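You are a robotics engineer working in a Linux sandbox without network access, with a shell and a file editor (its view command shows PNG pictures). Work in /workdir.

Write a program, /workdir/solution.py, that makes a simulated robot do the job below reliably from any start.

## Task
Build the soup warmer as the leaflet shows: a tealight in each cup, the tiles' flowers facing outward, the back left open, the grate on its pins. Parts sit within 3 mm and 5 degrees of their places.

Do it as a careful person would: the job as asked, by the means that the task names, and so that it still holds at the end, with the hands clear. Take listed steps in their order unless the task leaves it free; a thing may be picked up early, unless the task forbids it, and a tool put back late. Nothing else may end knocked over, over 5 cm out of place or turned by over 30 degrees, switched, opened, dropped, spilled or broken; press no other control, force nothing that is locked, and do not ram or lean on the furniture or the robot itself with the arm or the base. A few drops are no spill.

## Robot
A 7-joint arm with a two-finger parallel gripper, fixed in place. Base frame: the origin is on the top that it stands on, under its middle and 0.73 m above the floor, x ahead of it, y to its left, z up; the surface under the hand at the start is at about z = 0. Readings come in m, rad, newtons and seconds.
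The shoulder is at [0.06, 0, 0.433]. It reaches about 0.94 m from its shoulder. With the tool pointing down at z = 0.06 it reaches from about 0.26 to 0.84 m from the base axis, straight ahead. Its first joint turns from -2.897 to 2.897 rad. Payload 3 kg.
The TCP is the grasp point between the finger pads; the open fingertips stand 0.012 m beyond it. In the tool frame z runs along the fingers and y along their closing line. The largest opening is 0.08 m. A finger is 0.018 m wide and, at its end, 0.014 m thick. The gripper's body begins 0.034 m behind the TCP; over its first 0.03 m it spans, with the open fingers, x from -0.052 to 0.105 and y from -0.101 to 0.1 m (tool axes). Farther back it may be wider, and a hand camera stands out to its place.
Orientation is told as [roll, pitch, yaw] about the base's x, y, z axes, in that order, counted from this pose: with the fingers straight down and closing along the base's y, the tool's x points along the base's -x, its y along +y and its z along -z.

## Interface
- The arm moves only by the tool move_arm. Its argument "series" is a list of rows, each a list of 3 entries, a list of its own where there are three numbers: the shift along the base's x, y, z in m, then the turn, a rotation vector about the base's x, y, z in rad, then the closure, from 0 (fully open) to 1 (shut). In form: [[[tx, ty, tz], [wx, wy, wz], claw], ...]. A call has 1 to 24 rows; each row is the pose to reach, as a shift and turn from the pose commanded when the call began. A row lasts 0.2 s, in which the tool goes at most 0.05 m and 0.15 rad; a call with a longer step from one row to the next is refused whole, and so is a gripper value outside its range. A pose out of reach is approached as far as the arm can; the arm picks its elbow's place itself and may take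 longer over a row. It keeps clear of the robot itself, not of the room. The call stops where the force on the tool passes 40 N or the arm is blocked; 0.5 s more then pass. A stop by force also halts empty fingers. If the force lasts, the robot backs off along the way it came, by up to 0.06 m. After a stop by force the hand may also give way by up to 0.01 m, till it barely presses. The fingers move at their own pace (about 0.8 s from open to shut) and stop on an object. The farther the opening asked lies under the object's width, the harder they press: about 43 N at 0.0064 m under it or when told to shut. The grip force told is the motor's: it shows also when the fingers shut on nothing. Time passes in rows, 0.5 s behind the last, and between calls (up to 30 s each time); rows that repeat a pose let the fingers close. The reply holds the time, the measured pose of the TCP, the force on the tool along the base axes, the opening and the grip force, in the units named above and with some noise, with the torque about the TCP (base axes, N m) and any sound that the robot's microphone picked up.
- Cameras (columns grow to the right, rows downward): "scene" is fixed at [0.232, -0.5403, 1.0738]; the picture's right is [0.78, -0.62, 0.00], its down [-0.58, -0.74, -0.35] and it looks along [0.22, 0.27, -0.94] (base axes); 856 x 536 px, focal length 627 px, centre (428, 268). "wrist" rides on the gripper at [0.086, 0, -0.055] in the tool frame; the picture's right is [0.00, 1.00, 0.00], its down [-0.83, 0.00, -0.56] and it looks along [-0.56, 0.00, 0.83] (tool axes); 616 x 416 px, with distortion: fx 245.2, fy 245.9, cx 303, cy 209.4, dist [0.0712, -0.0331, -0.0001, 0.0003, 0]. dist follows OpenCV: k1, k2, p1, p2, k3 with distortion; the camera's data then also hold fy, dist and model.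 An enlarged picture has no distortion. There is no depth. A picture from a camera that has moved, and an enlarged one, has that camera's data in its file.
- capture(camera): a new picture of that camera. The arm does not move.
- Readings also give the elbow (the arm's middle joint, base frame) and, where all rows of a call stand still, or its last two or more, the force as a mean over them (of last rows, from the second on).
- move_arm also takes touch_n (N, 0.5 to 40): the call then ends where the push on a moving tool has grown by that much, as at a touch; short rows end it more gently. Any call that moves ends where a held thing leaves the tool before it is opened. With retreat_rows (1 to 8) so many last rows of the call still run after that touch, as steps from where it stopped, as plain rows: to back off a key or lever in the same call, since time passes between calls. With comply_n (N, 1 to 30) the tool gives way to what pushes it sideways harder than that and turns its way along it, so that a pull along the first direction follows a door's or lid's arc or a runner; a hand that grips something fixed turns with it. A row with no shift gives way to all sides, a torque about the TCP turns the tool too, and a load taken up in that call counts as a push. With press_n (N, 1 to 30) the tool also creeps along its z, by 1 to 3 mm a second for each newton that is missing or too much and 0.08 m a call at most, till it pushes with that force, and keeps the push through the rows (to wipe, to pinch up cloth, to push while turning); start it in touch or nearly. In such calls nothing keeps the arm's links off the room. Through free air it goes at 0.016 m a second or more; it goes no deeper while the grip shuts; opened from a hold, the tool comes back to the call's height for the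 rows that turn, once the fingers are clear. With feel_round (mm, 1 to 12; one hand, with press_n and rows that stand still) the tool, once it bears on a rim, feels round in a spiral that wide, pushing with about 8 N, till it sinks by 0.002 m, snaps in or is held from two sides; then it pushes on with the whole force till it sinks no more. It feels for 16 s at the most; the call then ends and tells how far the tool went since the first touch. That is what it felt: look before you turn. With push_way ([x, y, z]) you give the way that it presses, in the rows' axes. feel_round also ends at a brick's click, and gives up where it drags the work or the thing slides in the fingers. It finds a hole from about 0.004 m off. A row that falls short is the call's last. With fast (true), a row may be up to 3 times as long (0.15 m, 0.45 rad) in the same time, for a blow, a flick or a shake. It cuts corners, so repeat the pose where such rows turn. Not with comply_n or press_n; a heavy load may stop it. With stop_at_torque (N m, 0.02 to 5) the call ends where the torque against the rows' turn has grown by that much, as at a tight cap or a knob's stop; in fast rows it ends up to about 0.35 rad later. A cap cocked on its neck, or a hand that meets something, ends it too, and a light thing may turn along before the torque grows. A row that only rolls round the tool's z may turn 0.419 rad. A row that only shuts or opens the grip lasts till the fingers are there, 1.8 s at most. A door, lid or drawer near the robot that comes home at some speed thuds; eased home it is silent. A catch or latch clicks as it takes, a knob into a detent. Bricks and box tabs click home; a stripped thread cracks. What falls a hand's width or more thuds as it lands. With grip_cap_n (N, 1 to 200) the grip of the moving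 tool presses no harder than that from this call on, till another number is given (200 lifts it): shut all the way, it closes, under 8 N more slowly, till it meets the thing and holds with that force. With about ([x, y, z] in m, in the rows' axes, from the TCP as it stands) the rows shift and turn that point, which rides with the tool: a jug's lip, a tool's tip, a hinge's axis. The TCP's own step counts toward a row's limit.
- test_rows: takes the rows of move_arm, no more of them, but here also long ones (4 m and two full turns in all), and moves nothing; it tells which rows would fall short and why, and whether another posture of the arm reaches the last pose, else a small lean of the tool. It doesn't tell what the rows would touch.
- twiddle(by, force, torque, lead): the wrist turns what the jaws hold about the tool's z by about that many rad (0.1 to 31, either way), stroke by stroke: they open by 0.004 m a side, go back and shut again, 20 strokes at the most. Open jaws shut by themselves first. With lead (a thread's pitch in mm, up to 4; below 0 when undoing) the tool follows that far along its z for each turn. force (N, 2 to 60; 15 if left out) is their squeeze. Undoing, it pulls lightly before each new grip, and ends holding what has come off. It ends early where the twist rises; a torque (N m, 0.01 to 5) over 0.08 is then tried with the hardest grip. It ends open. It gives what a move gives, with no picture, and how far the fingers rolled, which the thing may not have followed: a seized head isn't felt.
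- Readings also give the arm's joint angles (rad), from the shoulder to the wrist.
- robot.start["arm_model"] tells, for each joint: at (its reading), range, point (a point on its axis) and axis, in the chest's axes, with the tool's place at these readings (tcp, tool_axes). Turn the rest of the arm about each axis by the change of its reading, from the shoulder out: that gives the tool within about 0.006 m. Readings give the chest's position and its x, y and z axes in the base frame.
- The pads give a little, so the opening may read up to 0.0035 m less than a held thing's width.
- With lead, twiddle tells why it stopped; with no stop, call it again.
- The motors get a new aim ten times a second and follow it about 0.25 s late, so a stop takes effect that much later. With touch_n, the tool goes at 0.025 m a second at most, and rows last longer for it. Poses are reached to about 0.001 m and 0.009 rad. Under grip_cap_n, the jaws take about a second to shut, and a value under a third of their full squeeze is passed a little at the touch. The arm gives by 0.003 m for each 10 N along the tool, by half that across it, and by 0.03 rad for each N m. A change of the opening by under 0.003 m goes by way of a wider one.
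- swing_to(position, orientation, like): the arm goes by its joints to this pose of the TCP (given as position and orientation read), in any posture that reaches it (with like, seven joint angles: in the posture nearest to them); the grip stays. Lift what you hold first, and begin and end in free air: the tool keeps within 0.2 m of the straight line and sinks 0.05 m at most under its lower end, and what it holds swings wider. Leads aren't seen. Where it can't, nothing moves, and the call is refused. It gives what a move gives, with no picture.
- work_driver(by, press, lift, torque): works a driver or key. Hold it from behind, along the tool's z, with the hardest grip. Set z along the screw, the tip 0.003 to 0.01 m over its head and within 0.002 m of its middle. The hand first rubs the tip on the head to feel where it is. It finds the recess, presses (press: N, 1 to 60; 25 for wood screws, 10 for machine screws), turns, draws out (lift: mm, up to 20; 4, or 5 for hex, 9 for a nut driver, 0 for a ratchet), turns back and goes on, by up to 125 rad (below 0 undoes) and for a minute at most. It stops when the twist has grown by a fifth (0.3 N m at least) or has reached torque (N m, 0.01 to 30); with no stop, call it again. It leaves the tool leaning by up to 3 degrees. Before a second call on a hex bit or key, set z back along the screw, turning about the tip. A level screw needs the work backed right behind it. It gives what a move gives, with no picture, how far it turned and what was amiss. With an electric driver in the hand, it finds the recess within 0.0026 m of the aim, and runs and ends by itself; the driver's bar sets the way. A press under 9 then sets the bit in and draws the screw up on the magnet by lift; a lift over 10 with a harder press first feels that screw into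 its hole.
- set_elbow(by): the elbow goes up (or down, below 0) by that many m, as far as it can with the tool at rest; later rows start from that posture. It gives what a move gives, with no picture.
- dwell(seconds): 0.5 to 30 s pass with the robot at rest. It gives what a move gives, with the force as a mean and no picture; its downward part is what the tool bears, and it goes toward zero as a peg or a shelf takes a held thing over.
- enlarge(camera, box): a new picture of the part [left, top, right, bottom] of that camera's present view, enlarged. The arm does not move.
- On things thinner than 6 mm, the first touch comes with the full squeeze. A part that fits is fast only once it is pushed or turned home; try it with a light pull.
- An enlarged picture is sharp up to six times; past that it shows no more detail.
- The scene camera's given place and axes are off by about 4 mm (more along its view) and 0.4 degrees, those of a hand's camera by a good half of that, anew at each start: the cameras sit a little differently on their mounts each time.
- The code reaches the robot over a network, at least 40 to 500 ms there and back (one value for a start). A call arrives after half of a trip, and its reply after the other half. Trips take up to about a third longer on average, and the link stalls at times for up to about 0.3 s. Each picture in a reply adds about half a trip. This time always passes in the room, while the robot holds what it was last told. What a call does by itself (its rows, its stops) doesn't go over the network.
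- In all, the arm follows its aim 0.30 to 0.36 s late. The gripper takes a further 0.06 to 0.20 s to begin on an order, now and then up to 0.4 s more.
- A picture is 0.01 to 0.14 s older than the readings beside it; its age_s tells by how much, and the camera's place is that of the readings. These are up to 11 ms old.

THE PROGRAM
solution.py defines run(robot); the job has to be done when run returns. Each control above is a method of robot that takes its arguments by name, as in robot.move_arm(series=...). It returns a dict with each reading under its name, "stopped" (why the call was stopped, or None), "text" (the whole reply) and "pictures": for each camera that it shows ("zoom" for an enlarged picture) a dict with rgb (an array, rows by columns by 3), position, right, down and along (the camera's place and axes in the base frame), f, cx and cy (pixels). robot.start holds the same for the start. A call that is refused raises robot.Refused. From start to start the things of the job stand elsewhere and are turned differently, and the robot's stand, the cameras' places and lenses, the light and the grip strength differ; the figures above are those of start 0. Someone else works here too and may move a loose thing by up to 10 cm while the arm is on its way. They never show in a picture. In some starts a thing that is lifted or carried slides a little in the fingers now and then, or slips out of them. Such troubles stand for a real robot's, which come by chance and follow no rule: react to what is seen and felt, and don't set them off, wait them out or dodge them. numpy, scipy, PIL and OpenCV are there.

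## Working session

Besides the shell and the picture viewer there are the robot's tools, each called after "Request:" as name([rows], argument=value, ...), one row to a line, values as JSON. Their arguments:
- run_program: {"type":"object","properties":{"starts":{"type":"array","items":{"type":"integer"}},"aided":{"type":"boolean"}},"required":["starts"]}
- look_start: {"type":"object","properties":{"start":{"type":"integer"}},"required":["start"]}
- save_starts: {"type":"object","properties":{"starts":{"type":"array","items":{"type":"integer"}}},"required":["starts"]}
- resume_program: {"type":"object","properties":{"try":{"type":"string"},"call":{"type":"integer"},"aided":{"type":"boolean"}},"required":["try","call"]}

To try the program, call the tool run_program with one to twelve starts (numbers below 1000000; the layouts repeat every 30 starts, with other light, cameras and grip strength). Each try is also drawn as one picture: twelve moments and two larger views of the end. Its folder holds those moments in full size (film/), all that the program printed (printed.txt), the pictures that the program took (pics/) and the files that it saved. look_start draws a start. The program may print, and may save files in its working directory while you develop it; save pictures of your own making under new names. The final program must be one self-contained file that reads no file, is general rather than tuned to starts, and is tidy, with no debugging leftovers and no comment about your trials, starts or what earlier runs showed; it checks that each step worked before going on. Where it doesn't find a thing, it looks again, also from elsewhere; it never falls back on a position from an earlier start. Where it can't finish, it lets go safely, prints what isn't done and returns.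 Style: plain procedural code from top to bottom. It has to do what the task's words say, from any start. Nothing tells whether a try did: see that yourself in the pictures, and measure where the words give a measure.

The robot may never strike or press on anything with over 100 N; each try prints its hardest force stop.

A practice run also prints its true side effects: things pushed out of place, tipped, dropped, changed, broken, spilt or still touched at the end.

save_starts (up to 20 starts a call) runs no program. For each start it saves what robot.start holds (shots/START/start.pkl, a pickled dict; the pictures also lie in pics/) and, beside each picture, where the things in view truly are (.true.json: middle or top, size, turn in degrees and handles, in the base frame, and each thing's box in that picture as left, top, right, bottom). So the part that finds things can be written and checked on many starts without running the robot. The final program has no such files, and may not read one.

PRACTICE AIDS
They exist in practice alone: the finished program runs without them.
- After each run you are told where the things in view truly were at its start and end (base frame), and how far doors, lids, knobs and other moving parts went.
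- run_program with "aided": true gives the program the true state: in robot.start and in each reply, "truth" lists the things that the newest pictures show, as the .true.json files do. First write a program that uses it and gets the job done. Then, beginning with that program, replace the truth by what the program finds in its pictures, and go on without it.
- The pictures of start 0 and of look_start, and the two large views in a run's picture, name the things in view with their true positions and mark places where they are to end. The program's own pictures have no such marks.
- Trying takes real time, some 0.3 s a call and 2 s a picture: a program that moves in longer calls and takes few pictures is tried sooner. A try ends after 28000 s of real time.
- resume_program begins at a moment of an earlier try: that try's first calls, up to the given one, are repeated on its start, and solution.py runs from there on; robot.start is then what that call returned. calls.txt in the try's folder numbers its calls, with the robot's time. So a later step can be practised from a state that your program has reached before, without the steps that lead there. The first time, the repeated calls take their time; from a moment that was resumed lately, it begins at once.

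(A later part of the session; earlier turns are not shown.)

Request:
run_program(starts=[0,10,13,17], aided=true)

```text
start 0: the program ran to its end; ended at 572 s after 283 calls; force stops 0; side effects: none; picture: runs/010_start0/film.png
truly, at the start (base frame, m): warmer base middle [0.477, -0.13, 0.011], turned -45.0 degrees; candle cup middle [0.602, -0.354, 0.017], turned -176.0 degrees; tealight middle [0.612, -0.265, 0.016], turned -45.0 degrees; candle cup middle [0.633, -0.51, 0.009], turned 130.0 degrees; tealight middle [0.708, -0.355, 0.016], turned 165.0 degrees; grooved post middle [0.469, -0.279, 0.01], turned -172.0 degrees; grooved post middle [0.559, -0.451, 0.037], turned -88.0 degrees; grooved post middle [0.228, -0.088, 0.037], turned 88.0 degrees; grooved post middle [0.29, -0.13, 0.037], turned -95.0 degrees; flowered tile middle [0.711, -0.285, 0.033], turned -45.0 degrees; flowered tile middle [0.744, -0.253, 0.033], turned -45.0 degrees; flowered tile middle [0.776, -0.22, 0.033], turned -45.0 degrees; pot grate middle [0.336, 0.103, 0.021], turned -45.0 degrees
truly, at the end (base frame, m): warmer base middle [0.477, -0.13, 0.011], turned -45.0 degrees; candle cup middle [0.497, -0.15, 0.026], turned -65.0 degrees; tealight middle [0.457, -0.111, 0.035], turned -30.0 degrees; candle cup middle [0.457, -0.11, 0.026], turned 161.0 degrees; tealight middle [0.497, -0.151, 0.035], turned -180.0 degrees; grooved post middle [0.478, -0.222, 0.048], turned 136.0 degrees; grooved post middle [0.477, -0.038, 0.048], turned -45.0 degrees; grooved post middle [0.385, -0.13, 0.048], turned 46.0 degrees; grooved post middle [0.569, -0.13, 0.048], turned -44.0 degrees; flowered tile middle [0.431, -0.177, 0.047], turned -45.0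 degrees; flowered tile middle [0.523, -0.175, 0.047], turned 45.0 degrees; flowered tile middle [0.431, -0.084, 0.047], turned -135.0 degrees; pot grate middle [0.478, -0.13, 0.081], turned -45.0 degrees; parts board middle [0.298, 0.078, 0.011], turned -45.0 degrees; parts board middle [0.685, -0.312, 0.011], turned -45.0 degrees; leaflet middle [0.518, 0.222, 0.133], turned -45.0 degrees

start 10: the program ran to its end; ended at 465 s after 212 calls; force stops 0; side effects: none; picture: runs/010_start10/film.png
truly, at the start (base frame, m): warmer base middle [0.339, -0.172, 0.011], turned -47.0 degrees; candle cup middle [0.604, -0.298, 0.017], turned -179.0 degrees; tealight middle [0.547, -0.219, 0.016], turned 130.0 degrees; candle cup middle [0.515, -0.417, 0.009], turned -76.0 degrees; tealight middle [0.7, -0.279, 0.016], turned -10.0 degrees; grooved post middle [0.601, -0.429, 0.037], turned -101.0 degrees; grooved post middle [0.781, -0.111, 0.037], turned 163.0 degrees; grooved post middle [0.31, 0.021, 0.045], turned 146.0 degrees; grooved post middle [0.266, -0.091, 0.01], turned 144.0 degrees; flowered tile middle [0.723, -0.232, 0.033], turned -46.0 degrees; flowered tile middle [0.756, -0.199, 0.033], turned -46.0 degrees; flowered tile middle [0.789, -0.167, 0.033], turned -46.0 degrees; pot grate middle [0.335, 0.176, 0.021], turned -43.0 degrees; parts board middle [0.697, -0.257, 0.011], turned -46.0 degrees
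truly, at the end (base frame, m): warmer base middle [0.339, -0.172, 0.011], turned -47.0 degrees; candle cup middle [0.358, -0.191, 0.026], turned 178.0 degrees; tealight middle [0.358, -0.192, 0.035], turned 113.0 degrees; candle cup middle [0.32, -0.152, 0.026], turned 12.0 degrees; tealight middle [0.321, -0.152, 0.035], turned 78.0 degrees; grooved post middle [0.431, -0.175, 0.048], turned -47.0 degrees; grooved post middle [0.342, -0.08, 0.048], turned 133.0 degrees; grooved post middle [0.222, -0.09, 0.01], turned 145.0 degrees; flowered tile middle [0.723, -0.232, 0.033], turned -46.0 degrees; flowered tile middle [0.756, -0.199, 0.033], turned -46.0 degrees; flowered tile middle [0.789, -0.167, 0.033], turned -46.0 degrees; pot grate middle [0.335, 0.176, 0.021], turned -43.0 degrees; parts board middle [0.297, 0.15, 0.011], turned -43.0 degrees
Not done: 1 of 4 posts are not in place.
Not done: 3 of 3 tiles are not in place.
Not done: 1 of 1 grates are not in place.

start 13: the program ran to its end; ended at 359 s after 166 calls; force stops 0; side effects: none; picture: runs/010_start13/film.png
truly, at the start (base frame, m): warmer base middle [0.491, 0.148, 0.011], turned -91.0 degrees; candle cup middle [0.708, 0.181, 0.017], turned -164.0 degrees; tealight middle [0.67, 0.295, 0.016], turned 0.0 degrees; candle cup middle [0.747, 0.105, 0.009], turned -124.0 degrees; tealight middle [0.811, 0.296, 0.016], turned 23.0 degrees; grooved post middle [0.774, 0.182, 0.045], turned -71.0 degrees; grooved post middle [0.624, 0.22, 0.045], turned 4.0 degrees; flowered tile middle [0.755, 0.351, 0.033], turned 0.0 degrees; flowered tile middle [0.755, 0.397, 0.033], turned 0.0 degrees; flowered tile middle [0.755, 0.443, 0.033], turned 0.0 degrees; pot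 grate middle [0.177, 0.36, 0.021], turned 0.0 degrees; leaflet middle [0.296, 0.576, 0.133], turned 0.0 degrees; parts board middle [0.168, 0.315, 0.011], turned 0.0 degrees; parts board middle [0.755, 0.315, 0.011], turned 0.0 degrees
truly, at the end (base frame, m): warmer base middle [0.491, 0.148, 0.011], turned -91.0 degrees; candle cup middle [0.49, 0.12, 0.026], turned -104.0 degrees; tealight middle [0.49, 0.121, 0.035], turned -13.0 degrees; candle cup middle [0.491, 0.176, 0.026], turned -109.0 degrees; tealight middle [0.811, 0.296, 0.016], turned 23.0 degrees; grooved post middle [0.774, 0.182, 0.045], turned -71.0 degrees; grooved post middle [0.624, 0.22, 0.045], turned 4.0 degrees; flowered tile middle [0.755, 0.351, 0.033], turned 0.0 degrees; flowered tile middle [0.755, 0.397, 0.033], turned 0.0 degrees; flowered tile middle [0.755, 0.443, 0.033], turned 0.0 degrees; pot grate middle [0.177, 0.36, 0.021], turned 0.0 degrees
Not done: 1 of 2 tealights are not in place.
Not done: 4 of 4 posts are not in place.
Not done: 3 of 3 tiles are not in place.
Not done: 1 of 1 grates are not in place.

start 17: the program ran to its end; ended at 600 s after 321 calls; force stops 0; side effects: none; picture: runs/010_start17/film.png
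truly, at the start (base frame, m): warmer base middle [0.38, 0.3, 0.011], turned 0.0 degrees; candle cup middle [0.539, 0.088, 0.009], turned -120.0 degrees; tealight middle [0.444, 0.161, 0.008], turned 83.0 degrees; candle cup middle [0.646, 0.16, 0.014], turned 119.0 degrees; tealight middle [0.682, 0.283, 0.016], turned -23.0 degrees; grooved post middle [0.816, 0.152, 0.037], turned -178.0 degrees; grooved post middle [0.688, 0.481, 0.037], turned 133.0 degrees; grooved post middle [0.171, 0.12, 0.01], turned 167.0 degrees; grooved post middle [0.268, 0.146, 0.037], turned 69.0 degrees; flowered tile middle [0.655, 0.351, 0.033], turned 0.0 degrees; flowered tile middle [0.655, 0.397, 0.033], turned 0.0 degrees; flowered tile middle [0.655, 0.443, 0.033], turned 0.0 degrees; pot grate middle [0.085, 0.355, 0.021], turned -2.0 degrees; leaflet middle [0.18, 0.572, 0.133], turned 0.0 degrees; parts board middle [0.074, 0.31, 0.011], turned -2.0 degrees
truly, at the end (base frame, m): warmer base middle [0.38, 0.3, 0.011], turned 0.0 degrees; candle cup middle [0.351, 0.3, 0.026], turned -74.0 degrees; tealight middle [0.408, 0.3, 0.035], turned 99.0 degrees; candle cup middle [0.407, 0.3, 0.026], turned -166.0 degrees; tealight middle [0.351, 0.3, 0.035], turned 2.0 degrees; grooved post middle [0.816, 0.152, 0.037], turned -178.0 degrees; grooved post middle [0.688, 0.481, 0.037], turned 133.0 degrees; grooved post middle [0.171, 0.12, 0.01], turned 167.0 degrees; grooved post middle [0.445, 0.235, 0.048], turned 90.0 degrees; flowered tile middle [0.655, 0.351, 0.033], turned 0.0 degrees; flowered tile middle [0.655, 0.397, 0.033], turned 0.0 degrees; flowered tile middle [0.655, 0.443, 0.033], turned 0.0 degrees; pot grate middle [0.085, 0.355, 0.021], turned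 -2.0 degrees
Not done: 3 of 4 posts are not in place.
Not done: 3 of 3 tiles are not in place.
Not done: 1 of 1 grates are not in place.
```

```bash
cd /workdir; cat runs/010_start0/log.txt | cut -c1-260
```

```text
  0  SURVEY
 28   fit#2 base 0.93 [3.71 -0.21 0.00 | -0.0 -0.0 -1.8] E(-0.2 -0.1 -0.0 y0 t0)
 28   fit#3 base 0.93 [-0.01 0.01 0.00 | -0.0 -0.0 0.1] E(-0.2 -0.1 -0.0 y0 t0)
 28  LOOK_AROUND [ 778.79 -221.77]
 35   fit#23 tile 0.48 [2.82 -0.50 -1.14 | 0.0 0.0 -0.2] E(4.7 -3.9 -0.9 y6 t0)
 35   fit#24 tile 0.85 [-0.14 0.72 -0.46 | 0.2 0.0 -4.9] E(-0.1 -0.4 -0.5 y0 t0)
 35   fit#25 tile 0.84 [-0.27 0.67 -0.44 | 0.2 0.0 5.1] E(-0.1 -0.4 -0.4 y0 t0)
 35   fit#26 tile 0.40 [3.11 1.25 -2.11 | -0.0 -0.0 0.3] E(5.8 -1.9 -2.7 y7 t0)
 35   fit#27 tile 0.60 [-0.47 2.79 -1.32 | 0.1 0.1 2.1] E(1.2 1.9 -1.3 y-3 t0)
 35   fit#28 tile 0.54 [-0.24 1.80 -1.32 | 0.4 0.2 -3.3] E(0.3 1.3 -1.3 y2 t0)
 35  DISCOVER tile [32, 35] [] doubts [[0.26, 0.35], [0.21, 0.29], [0.76, 0.09], [0.83, 0.02]]
 35  LOOK_AROUND [ 746.59 -253.99]
 41   fit#29 tile 0.55 [-0.17 0.05 -1.65 | 0.1 -0.0 -0.1] E(-0.2 -0.2 -2.1 y0 t0)
 41   fit#30 tile 0.66 [-0.24 -0.76 -1.40 | 0.3 0.0 -5.0] E(-0.1 -0.1 -1.4 y-0 t0)
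 41   fit#31 tile 0.67 [-0.15 -0.78 -1.48 | 0.3 0.1 4.8] E(-0.1 -0.1 -1.5 y-0 t0)
 41   fit#32 tile 0.93 [0.03 -2.48 1.18 | -0.1 -0.1 3.0] E(-0.7 0.2 -0.1 y0 t0)
 41  DISCOVER tile [38, 41] ['(712.6 -283.6 31.7 y-48.0 t0.1)E(1.6 1.4 -1.3 y-3 t0)'] doubts [[0.26, 0.34], [0.2, 0.28]]
 41 mount [-0.32 1.50 -7.24 | 0.0 0.1 -0.3]
 41 parts 13 baE(-0.2 -0.1 -0.0 y0 t0) grE(0.2 -0.1 -1.0 y0 t0) poE(-0.4 -0.7 0.5 y-44 t90) poE(0.2 -0.4 -0.3 y3 t0) poE(-0.7 0.2 -0.7 y2 t0) poE(-0.0 -0.8 -0.5 y-1 t0) cuE(0.6 -1.5 1.2 y0 t0) cuE(1.7 -0.4 0.2 y0 t0) tiE(-0.1 -0.1 -1.5 y-0 t0) tiE(-0.7 0.2 -0.
 42 CHOOSE cup cost 0.2 part (603.7 -354.4 17.2 y-0.0 t0.2) hand (603.7 -354.4 26.7 y-60.0 t0.2) -> (496.8 -149.7 36.0 y-44.6 t0.0)  t100 [-0.8   1.02  0.48  1.2  -0.28  1.07 -1.76]
 45    fit#35 cup 0.95 [-1.62 -0.51 -0.75 | 0.1 0.0 -0.0] E(0.0 -0.9 -0.6 y0 t0)
 47    fit#36 cup 0.47 [0.16 -0.34 -0.69 | 0.0 0.0 -0.0] E(-63.8 -38.3 -1.3 y0 t0)
 47   LOSE cup (602.0 -354.9 16.4 y-0.0 t0.3)
 47  SIGHT False gap 54.6
 47 PICK_UP False gap 54.6
 47 LOOK_AROUND [ 602.05 -354.92]
 53 DISCOVER cup [50, 53] ['(666.8 -317.2 16.8 y-0.0 t0.3)E(0.8 -0.2 -0.2 y0 t0)'] doubts []
 54 CHOOSE cup cost 0.2 part (633.6 -511.5 10.2 y-0.0 t0.3) hand (632.9 -511.5 20.6 y-0.0 t5.9) -> (456.2 -110.8 36.8 y30.4 t6.0)  t124 [-0.82  0.44  0.17  2.19  0.06  0.37 -0.63]
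 56    fit#38 cup 0.90 [-0.68 1.21 -1.40 | -0.0 0.1 -0.0] E(-0.1 -0.2 -0.1 y0 t0)
 58    fit#39 cup 0.93 [0.49 0.16 -0.30 | -0.0 0.4 -0.0] E(0.4 -0.1 -0.5 y0 t0)
 59  lower f6 left 0.2 off [-0.31 -0.79] 0.4
 60 PICK_UP True gap 44.1
 62  fit#40 base 0.96 [0.03 0.12 0.00 | -0.0 -0.0 0.0] E(-0.1 -0.0 -0.0 y0 t0)
 63 HOLD#41 cup True 1.00 [0.29 0.16 0.34] [-0.11  0.05  0.02] E(1.1 0.4 -0.1 y0 t1)
 64  lower f6 left 0.7 off [ 1.3 -0. ] 0.3
 65  HOLD#42 cup True 1.00 [-0.02  0.    0.03] [-0.08 -0.01  0.01] E(1.2 0.8 -0.4 y0 t1)
 66  lower f12 left 1.7 off [0.97 0.4 ] 0.3
 68   fit#43 cup 1.00 [-0.10 -0.03 -1.10 | -0.1 0.1 0.0] E(-0.1 0.6 -0.6 y0 t0)
 68 SEAT cup 0
 69 CHOOSE cup cost 0.7 part (666.8 -317.2 16.8 y-0.0 t0.3) hand (664.5 -317.2 28.6 y-0.0 t18.7) -> (498.0 -151.6 38.2 y120.5 t19.0)  t153 [-0.57  0.45  0.2   2.65 -0.2  -0.01 -0.72]
 71    fit#44 cup 1.00 [0.28 -0.14 -0.50 | -0.1 0.1 -0.0] E(1.0 -0.3 -0.7 y0 t0)
 73    fit#45 cup 0.84 [0.01 0.58 0.69 | 0.0 0.6 0.0] E(1.1 0.2 -0.0 y0 t0)
 74  lower f6 left -0.0 off [-0.18 -0.54] 0.3
 75 PICK_UP True gap 43.7
 78  fit#46 base 0.79 [-0.25 -0.04 -0.00 | -0.0 0.0 -0.1] E(-0.3 0.1 -0.0 y0 t0)
 79 HOLD#47 cup True 0.89 [ 0.36  0.09 -0.16] [-0.21 -0.11  0.08] E(-1.8 2.1 0.1 y0 t1)
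 80  lower f6 left 1.2 off [0.51 0.26] 0.4
 81  HOLD#48 cup True 0.82 [ 1.42  0.33 -1.67] [ 0.34 -2.03 -0.09] E(-2.6 2.6 -1.3 y0 t1)
 82   MOVE {'touch_n': 12} z40.5 F [0.0, 0.5, 0.3] T [0.03, 0.02, -0.01] gap 0.0436 stopped in row 7: touch
 82  lower f12 left 2.9 off [-0.33  1.06] 0.5
 84   fit#49 cup 0.49 [-0.87 0.20 -0.50 | 0.0 2.4 -0.0] E(-2.1 1.6 -3.0 y0 t9)
 84  LOOK_AROUND [ 496.65 -149.52   26.47]
 91   fit#50 cup 0.89 [-2.96 -0.17 2.72 | 0.0 0.2 -0.0] E(-0.7 0.0 0.2 y0 t9)
 91 SEAT cup None
 92 CHOOSE cup cost 2.1 part (498.3 -152.0 29.2 y120.4 t0.2) hand (498.3 -152.0 38.7 y-14.6 t0.2) -> (496.7 -149.5 36.0 y-29.6 t0.0)  t196 [-0.44  0.27  0.07  2.6  -0.02  0.24 -0.5 ]
 94    fit#51 cup 1.00 [-0.08 -0.73 -0.41 | 0.0 0.1 -0.0] E(-0.0 0.3 -0.2 y0 t9)
 96    fit#52 cup 0.81 [-0.50 -0.36 -0.54 | 0.0 0.3 -0.0] E(0.5 0.1 -0.8 y0 t9)
 97  lower f6 left 0.5 off [0.   0.74] 0.4
 98 PICK_UP True gap 43.8
100  fit#53 base 0.97 [0.04 -0.11 -0.00 | -0.0 -0.0 0.1] E(-0.3 0.0 -0.0 y0 t0)
101 HOLD#54 cup True 0.71 [ 1.53 -0.12 -0.82] [-0.16 -7.27 -0.01] E(2.4 -1.4 -2.3 y0 t8)
102  lower f6 left -0.4 off [0.39 0.15] 0.2
103  HOLD#55 cup True 0.71 [-1.22 -0.17  1.24] [-0.21  3.84 -0.02] E(0.8 -0.2 -1.5 y0 t5)
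104  lower f12 left 2.4 off [1.17 0.03] 0.5
106   fit#56 cup 1.00 [-0.11 -0.04 -0.85 | 0.3 0.2 0.0] E(-0.3 -0.7 -0.4 y0 t0)
106 SEAT cup 1
107 CHOOSE tealight cost 0.0 part (611.5 -265.1 16.1 y0.0 t0.1) hand (611.5 -265.1 27.1 y45.0 t0.1) -> (456.7 -110.3 49.5 y60.5 t0.0)  t222 [-0.27  0.49 -0.04  2.43  0.16  0.29  0.05]
109    fit#57 tealight 0.96 [-0.13 0.21 -0.35 | -0.1 -0.0 -0.0] E(-0.7 0.1 -0.3 y0 t0)
111    fit#58 tealight 0.93 [-0.19 -0.16 0.50 | 0.0 -0.1 -0.0] E(-0.9 -0.0 0.2 y0 t0)
112  lower f6 left 0.6 off [-0.92  0.01] 0.3
113 PICK_UP True gap 36.3
115  fit#59 base 1.00 [0.13 0.09 -0.00 | -0.0 0.0 -0.0] E(-0.2 0.0 -0.0 y0 t0)
116 HOLD#60 tealight True 0.95 [ 0.95  0.06 -0.32] [-0.08 -0.85  0.  ] E(-0.3 0.5 -0.9 y0 t0)
117  lower f6 left -0.2 off [-0.31 -0.34] 0.3
118  HOLD#61 tealight True 1.00 [-0.32  0.14  0.29] [0.08 0.11 0.01] E(-0.3 0.4 -0.3 y0 t1)
119   MOVE {'touch_n': 12} z47.2 F [-1.0, -1.2, 7.5] T [0.0, -0.04, 0.03] gap 0.0363 
119  lower f12 left 2.6 off [-0.15 -0.43] 0.3
121   fit#62 tealight 1.00 [-0.78 -0.46 0.13 | 0.2 -0.1 -0.0] E(-0.8 0.0 0.1 y0 t0)
121 SEAT tealight 0
122 CHOOSE tealight cost 0.8 part (707.4 -355.1 16.7 y-0.0 t0.0) hand (707.6 -355.8 28.6 y-75.0 t6.0) -> (497.1 -150.2 50.3 y-59.5 t6.0)  t251 [-0.46  0.4   0.11  2.62 -0.41  0.15 -1.02]
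125    fit#63 tealight 0.94 [0.25 -0.42 -0.31 | 0.0 -0.0 0.0] E(-0.4 -0.5 0.4 y0 t0)
127    fit#64 tealight 0.91 [-0.14 0.02 0.22 | -0.1 0.0 -0.0] E(-0.5 -0.5 0.6 y0 t0)
128  lower f6 left -0.1 off [-0.38 -0.22] 0.2
129 PICK_UP True gap 36.5
131  fit#65 base 0.95 [0.46 0.11 0.00 | -0.0 -0.0 -0.0] E(0.2 -0.2 -0.0 y0 t0)
132 HOLD#66 tealight True 0.91 [ 0.62  0.03 -0.87] [ 0.06 -0.19  0.01] E(-0.0 -0.4 -0.4 y0 t0)
133  lower f6 left -0.1 off [-0.23 -0.24] 0.2
134  HOLD#67 tealight True 0.98 [-0.52  0.1   0.53] [ 0.03 -0.12  0.  ] E(-0.5 0.2 0.3 y0 t0)
135   MOVE {'touch_n': 12} z48.1 F [-0.7, 0.1, 6.5] T [0.01, -0.04, 0.02] gap 0.0365 
135  lower f12 left 3.0 off [ 0.61 -1.08] 0.4
137   fit#68 tealight 1.00 [-0.32 -1.26 0.57 | -0.1 0.0 0.0] E(0.2 -0.2 0.5 y0 t0)
137 SEAT tealight 1
138 CHOOSE post cost 4.8 part (468.6 -279.7 10.5 y143.5 t90.0) hand (478.5 -287.0 20.3 y-36.5 t10.0) -> (381.0 -396.2 19.8 y-85.2 t10.0) SPOT t281 [-0.19  0.47 -0.12  2.4   0.34  0.38  0.42]
140    fit#69 post 0.96 [0.42 -0.13 0.14 | -0.3 -0.1 -0.0] E(-0.5 -0.5 0.0 y-44 t90)
142    fit#70 post 0.93 [0.29 -0.17 -0.07 | 0.1 0.1 -0.0] E(-0.3 -0.4 -0.2 y-44 t90)
143  lower f6 left -0.2 off [-0.9 -1.1] 0.2
144 PICK_UP True gap 19.2
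144 SET_DOWN
146  HOLD#71 post True 0.91 [ 0.34  0.22 -0.09] [ 0.01 -0.28 -0.24] E(-0.3 -1.2 -0.4 y36 t90)
147   MOVE {'touch_n': 4} z19.5 F [0.1, 0.4, 0.2] T [-0.04, 0.02, 0.02] gap 0.0192 stopped in row 19: touch
147  lower f4 left 14.2 off [ 0.8 -0.8] 0.1
149 CHOOSE post cost 5.5 part (380.9 -384.4 10.1 y94.5 t90.2) hand (379.6 -369.0 19.5 y-85.5 t20.2) -> (484.6 -228.7 62.9 y-44.6 t70.0)  t310 [-0.53  0.64 -0.24  2.35  0.44  0.05  0.33]
151    fit#72 post 0.97 [0.39 0.40 -0.19 | 0.1 -0.1 0.0] E(-0.5 -0.6 -0.3 y11 t90)
153    fit#73 post 0.88 [-0.34 0.12 -0.03 | 0.0 -0.1 0.2] E(-0.6 -0.7 0.1 y11 t90)
154  lower f6 left -0.6 off [0.09 0.18] 0.2
155 PICK_UP True gap 19.5
158  fit#74 base 1.00 [-0.01 0.20 -0.00 | -0.0 -0.0 -0.0] E(0.3 -0.1 -0.0 y0 t0)
159 HOLD#75 post True 0.84 [ 0.53  0.19 -0.57] [-0.1  -0.39 -0.05] E(-0.2 0.3 -1.9 y0 t0)
160  lower f6 left 0.1 off [0.55 0.12] 0.1
161  HOLD#76 post True 0.77 [ 0.22  0.02 -0.22] [-0.02 -0.2   0.01] E(-1.0 0.1 -2.7 y0 t0)
162  lower f12 left 0.7 off [ 0.03 -0.32] 0.4
164   fit#77 post 0.71 [-0.16 0.28 -0.61 | -0.4 -0.3 0.2] E(-0.0 -0.3 -1.1 y1 t0)
164 SEAT post 1
165 CHOOSE post cost 0.0 part (559.2 -451.4 36.7 y4.7 t0.2) hand (559.1 -451.4 57.7 y4.7 t0.2) -> (476.7 -38.1 68.5 y45.4 t0.0)  t338 [-0.53  1.1  -0.08  1.29  0.25  1.99  0.1 ]
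167    fit#78 post 0.99 [-0.57 0.59 -0.28 | -0.0 -0.0 -2.6] E(-0.4 0.1 -0.6 y0 t0)
169    fit#79 post 0.92 [0.60 -0.05 -0.74 | -0.0 0.2 0.2] E(0.2 0.1 -1.3 y0 t0)
170  lower f6 left 0.5 off [-0.07 -0.46] 0.3
171 PICK_UP True gap 19.8
173  fit#80 base 1.00 [-0.06 -0.20 0.00 | 0.0 -0.0 0.1] E(0.2 -0.2 -0.0 y0 t0)
174 HOLD#81 post True 0.88 [0.12 0.22 0.82] [ 0.18  0.17 -0.05] E(0.5 0.4 -0.6 y-1 t0)
175  lower f6 left 1.2 off [-0.04 -0.26] 0.1
176  HOLD#82 post True 0.93 [-0.16  0.03  0.11] [ 0.07  0.15 -0.  ] E(0.1 0.6 -0.3 y-1 t0)
177  lower f12 left 1.8 off [0.69 0.27] 0.2
179   fit#83 post 0.93 [0.51 -0.09 -0.99 | -0.1 -0.3 0.0] E(-0.2 1.0 -1.5 y-0 t0)
179 SEAT post 3
180 CHOOSE post cost 0.8 part (289.3 -129.8 36.3 y-3.5 t0.1) hand (291.3 -129.9 57.0 y-3.5 t18.9) -> (570.5 -128.0 68.1 y45.5 t19.0)  t371 [-0.31  0.34  0.16  2.63 -0.27  0.19 -0.69]
182    fit#84 post 0.95 [-0.08 0.16 -0.06 | 0.0 -0.2 -0.9] E(-0.7 0.4 -0.7 y1 t0)
184    fit#85 post 0.92 [0.28 -0.02 -0.96 | -0.0 0.2 -0.2] E(-0.4 0.3 -1.7 y0 t0)
185  lower f6 left -0.7 off [0.52 0.41] 0.4
186 PICK_UP True gap 19.8
188  fit#86 base 0.99 [-0.40 -0.31 -0.00 | -0.0 -0.0 -0.0] E(-0.3 -0.1 -0.0 y0 t0)
189 HOLD#87 post True 0.90 [0.84 0.09 0.91] [-0.1   0.1  -0.03] E(-0.3 0.1 -1.1 y0 t0)
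190  lower f6 left -0.6 off [-0.19 -0.53] 0.2
191  HOLD#88 post True 0.81 [-0.15 -0.07  0.11] [-0.1  -0.03  0.02] E(0.1 0.2 -0.3 y0 t0)
192  lower f12 left 1.6 off [0.65 0.26] 0.2
194   fit#89 post 0.83 [0.18 0.03 -0.70 | -0.2 -0.0 0.1] E(-0.3 -0.3 -1.2 y1 t0)
194 SEAT post 2
195 CHOOSE post cost 1.8 part (228.0 -88.8 36.5 y87.0 t0.1) hand (230.6 -88.9 56.8 y-3.0 t26.1) -> (386.6 -132.6 67.9 y-44.6 t26.0)  t399 [-0.17  0.55 -0.02  2.13 -0.41  0.7  -0.64]
197    fit#90 post 1.00 [0.22 -0.03 -0.04 | -0.2 0.0 1.3] E(0.0 -0.6 -0.6 y0 t0)
199    fit#91 post 0.89 [0.44 -0.35 -0.70 | 0.0 -0.0 -0.0] E(0.4 -0.1 -1.3 y0 t0)
200  lower f6 left -0.1 off [0.81 0.9 ] 0.4
201 PICK_UP True gap 19.9
203  fit#92 base 1.00 [0.48 0.49 0.00 | 0.0 -0.0 -0.0] E(0.3 -0.1 -0.0 y0 t0)
204 HOLD#93 post True 0.90 [0.39 0.08 0.52] [-0.21  0.54 -0.03] E(0.1 0.1 -0.9 y0 t1)
205  lower f6 left 0.1 off [-0.17 -0.06] 0.4
206  HOLD#94 post True 0.85 [-0.17 -0.03  0.09] [-0.16 -0.   -0.  ] E(-0.4 -0.0 -0.4 y0 t1)
207  lower f12 left 1.8 off [-0.43  0.14] 0.4
209   fit#95 post 0.78 [-0.14 0.22 -0.42 | -0.4 -1.1 0.2] E(0.2 -0.7 -0.9 y1 t0)
209 SEAT post 0
210 CHOOSE tile cost 0.2 part (712.6 -283.6 31.7 y-48.0 t0.1) hand (712.6 -283.6 47.7 y-48.0 t0.1) -> (431.7 -176.4 63.0 y-44.6 t0.0)  t428 [ 0.92  1.04 -1.22  2.45  1.2   1.34 -0.51]
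212    fit#96 tile 0.42 [1.99 -0.74 0.02 | 0.0 -0.1 0.6] E(2.4 -0.5 -1.3 y-2 t0)
212   LOSE tile (712.6 -283.6 31.7 y-48.0 t0.1)
212  SIGHT False gap 14.7
212 PICK_UP False gap 14.7
212 LOOK_AROUND [ 712.63 -283.57]
218  fit#97 tile 0.70 [0.78 0.24 0.51 | 0.1 -0.0 0.3] E(0.6 -0.5 -1.0 y0 t0)
218  fit#98 tile 0.91 [0.49 0.05 -0.21 | -0.0 -0.0 0.1] E(-0.3 -0.1 -0.4 y0 t0)
218 DISCOVER tile [215, 218] ['(710.9 -285.9 33.2 y-44.9 t0.1)E(-0.1 -0.9 0.2 y0 t0)'] doubts [[0.81, 0.03], [0.78, 0.06]]
219 CHOOSE tile cost 0.2 part (710.9 -285.9 33.2 y-44.9 t0.1) hand (710.9 -285.8 49.2 y-44.9 t0.1) -> (431.7 -176.4 63.0 y-44.6 t0.0)  t441 [ 0.53  1.13 -1.19  1.84  1.39  1.06 -1.3 ]
221    fit#102 tile 1.00 [-0.04 0.49 -0.07 | -0.0 -0.1 0.0] E(0.2 -0.5 0.1 y0 t0)
223    fit#103 tile 1.00 [-0.13 -0.14 -0.12 | 0.0 -0.1 0.0] E(0.0 -0.5 0.0 y0 t0)
224  lower f6 left 0.7 off [-1.21 -0.96] 0.3
225 PICK_UP True gap 3.5
227  fit#104 base 0.93 [-0.07 -0.32 -0.00 | -0.0 -0.0 0.1] E(0.1 -0.3 -0.0 y0 t0)
228 HOLD#105 tile True 0.97 [ 0.29  0.07 -0.19] [-0.19  0.26  0.24] E(-0.1 -0.4 -0.7 y1 t0)
229  lower f6 left -0.3 off [0.2 0.6] 0.3
230  HOLD#106 tile True 0.98 [ 0.19  0.12 -0.33] [0.2  0.06 0.05] E(-0.4 -0.8 -0.9 y0 t0)
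232  lower f12 left 1.4 off [0.29 0.1 ] 0.3
234   fit#107 tile 1.00 [-0.05 -0.25 0.11 | 0.4 -0.1 0.1] E(0.3 0.3 0.1 y1 t0)
234 SEAT tile 0
235 CHOOSE tile cost 0.2 part (743.7 -253.1 32.6 y-44.8 t0.0) hand (743.7 -253.1 48.6 y-44.8 t0.0) -> (523.4 -175.9 63.0 y45.4 t0.0)  t474 [ 0.98  0.99 -1.16  2.52  1.5   0.87 -0.61]
237    fit#108 tile 1.00 [-0.43 -1.70 -0.01 | 0.0 -0.1 0.2] E(-0.8 -0.0 -0.4 y0 t0)
239    fit#109 tile 1.00 [0.04 0.00 0.13 | 0.0 -0.1 -0.0] E(-0.7 -0.0 -0.2 y0 t0)
240  lower f6 left -0.2 off [ 0.39 -0.31] 0.2
241 PICK_UP True gap 3.6
243  fit#110 base 1.00 [-0.19 0.14 -0.00 | 0.0 -0.0 0.0] E(0.0 -0.1 -0.0 y0 t0)
244 HOLD#111 tile True 1.00 [-0.17  0.21  0.7 ] [-0.02  0.    0.19] E(0.1 0.3 0.3 y-0 t0)
245  lower f6 left 0.8 off [ 0.54 -0.36] 0.4
246  HOLD#112 tile True 1.00 [ 0.04  0.01 -0.07] [-0.   -0.06  0.02] E(-0.4 0.5 0.4 y-0 t0)
248  lower f12 left 2.5 off [-0.25  0.37] 0.2
250   fit#113 tile 0.99 [-0.06 0.31 0.17 | -0.5 0.1 -0.2] E(0.1 -0.5 0.1 y0 t0)
250 SEAT tile 1
251 CHOOSE tile cost 0.1 part (776.6 -220.5 32.0 y-44.9 t0.5) hand (776.5 -220.6 48.0 y135.1 t0.5) -> (430.7 -84.4 63.0 y45.4 t0.0)  t507 [ 0.79  0.93 -1.03  2.26  1.28  0.8  -1.96]
253    fit#114 tile 0.99 [-2.48 -2.06 -0.12 | 0.0 -0.0 0.1] E(-1.6 0.8 -1.1 y0 t0)
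255    fit#115 tile 0.99 [1.65 0.06 1.13 | 0.0 -0.0 0.1] E(-0.4 -0.3 0.0 y0 t0)
256  lower f6 left -0.3 off [-0.23 -0.7 ] 0.3
257 PICK_UP True gap 3.5
259  fit#116 base 1.00 [-0.06 0.12 0.00 | 0.0 -0.0 -0.0] E(0.1 0.1 -0.0 y0 t0)
260 HOLD#117 tile True 0.99 [-0.78  0.17  0.75] [-0.03 -0.33  0.13] E(-0.5 -0.1 0.2 y0 t0)
261  lower f6 left 0.7 off [ 0.31 -0.96] 0.2
262  HOLD#118 tile True 1.00 [-0.07  0.03  0.39] [ 0.01 -0.13  0.04] E(-0.1 0.1 0.6 y0 t0)
264   MOVE {'touch_n': 12} z62.6 F [-0.5, 0.1, 1.0] T [0.01, 0.01, -0.02] gap 0.0035 stopped in row 12: touch
264  lower f12 left 3.1 off [ 0.32 -0.22] 0.4
266   fit#119 tile 0.99 [0.15 -0.03 -0.04 | 0.0 -0.2 -0.2] E(-0.3 -0.4 -0.1 y0 t0)
266 SEAT tile 2
267 CHOOSE grate cost 0.3 part (336.2 102.9 20.0 y135.1 t0.1) hand (336.7 103.5 27.9 y45.1 t5.9) -> (477.6 -129.4 88.3 y45.4 t6.0)  t541 [ 1.12  0.73 -1.06  2.6   1.38  0.63 -1.94]
269    fit#120 grate 0.89 [0.14 -0.23 0.11 | 0.1 0.0 0.2] E(0.2 0.2 -0.9 y0 t0)
271    fit#121 grate 0.84 [0.09 0.03 0.37 | 0.1 -0.0 -0.0] E(0.1 0.3 -0.5 y0 t0)
272  lower f6 left 0.7 off [-0.27 -0.39] 0.4
273 PICK_UP True gap 7.8
276  fit#122 base 1.00 [-0.18 -0.36 -0.00 | -0.0 -0.0 0.0] E(-0.3 -0.1 -0.0 y0 t0)
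277 HOLD#123 grate True 0.88 [0.12 0.13 0.2 ] [ 0.14 -0.02  0.12] E(-0.7 -0.3 0.1 y-0 t0)
278  lower f6 left 1.6 off [-0.26 -0.46] 0.4
279  HOLD#124 grate True 0.82 [-0.08  0.05  0.07] [-0.01 -0.1   0.03] E(-0.9 0.7 -0.2 y0 t0)
280  lower f12 left 2.4 off [0.84 0.11] 0.3
282   fit#125 grate 0.83 [-0.27 -0.52 -0.23 | 0.0 0.1 -0.1] E(-0.7 0.1 -0.8 y0 t0)
282 SEAT grate 0
283 END cpu 101 t 572
```

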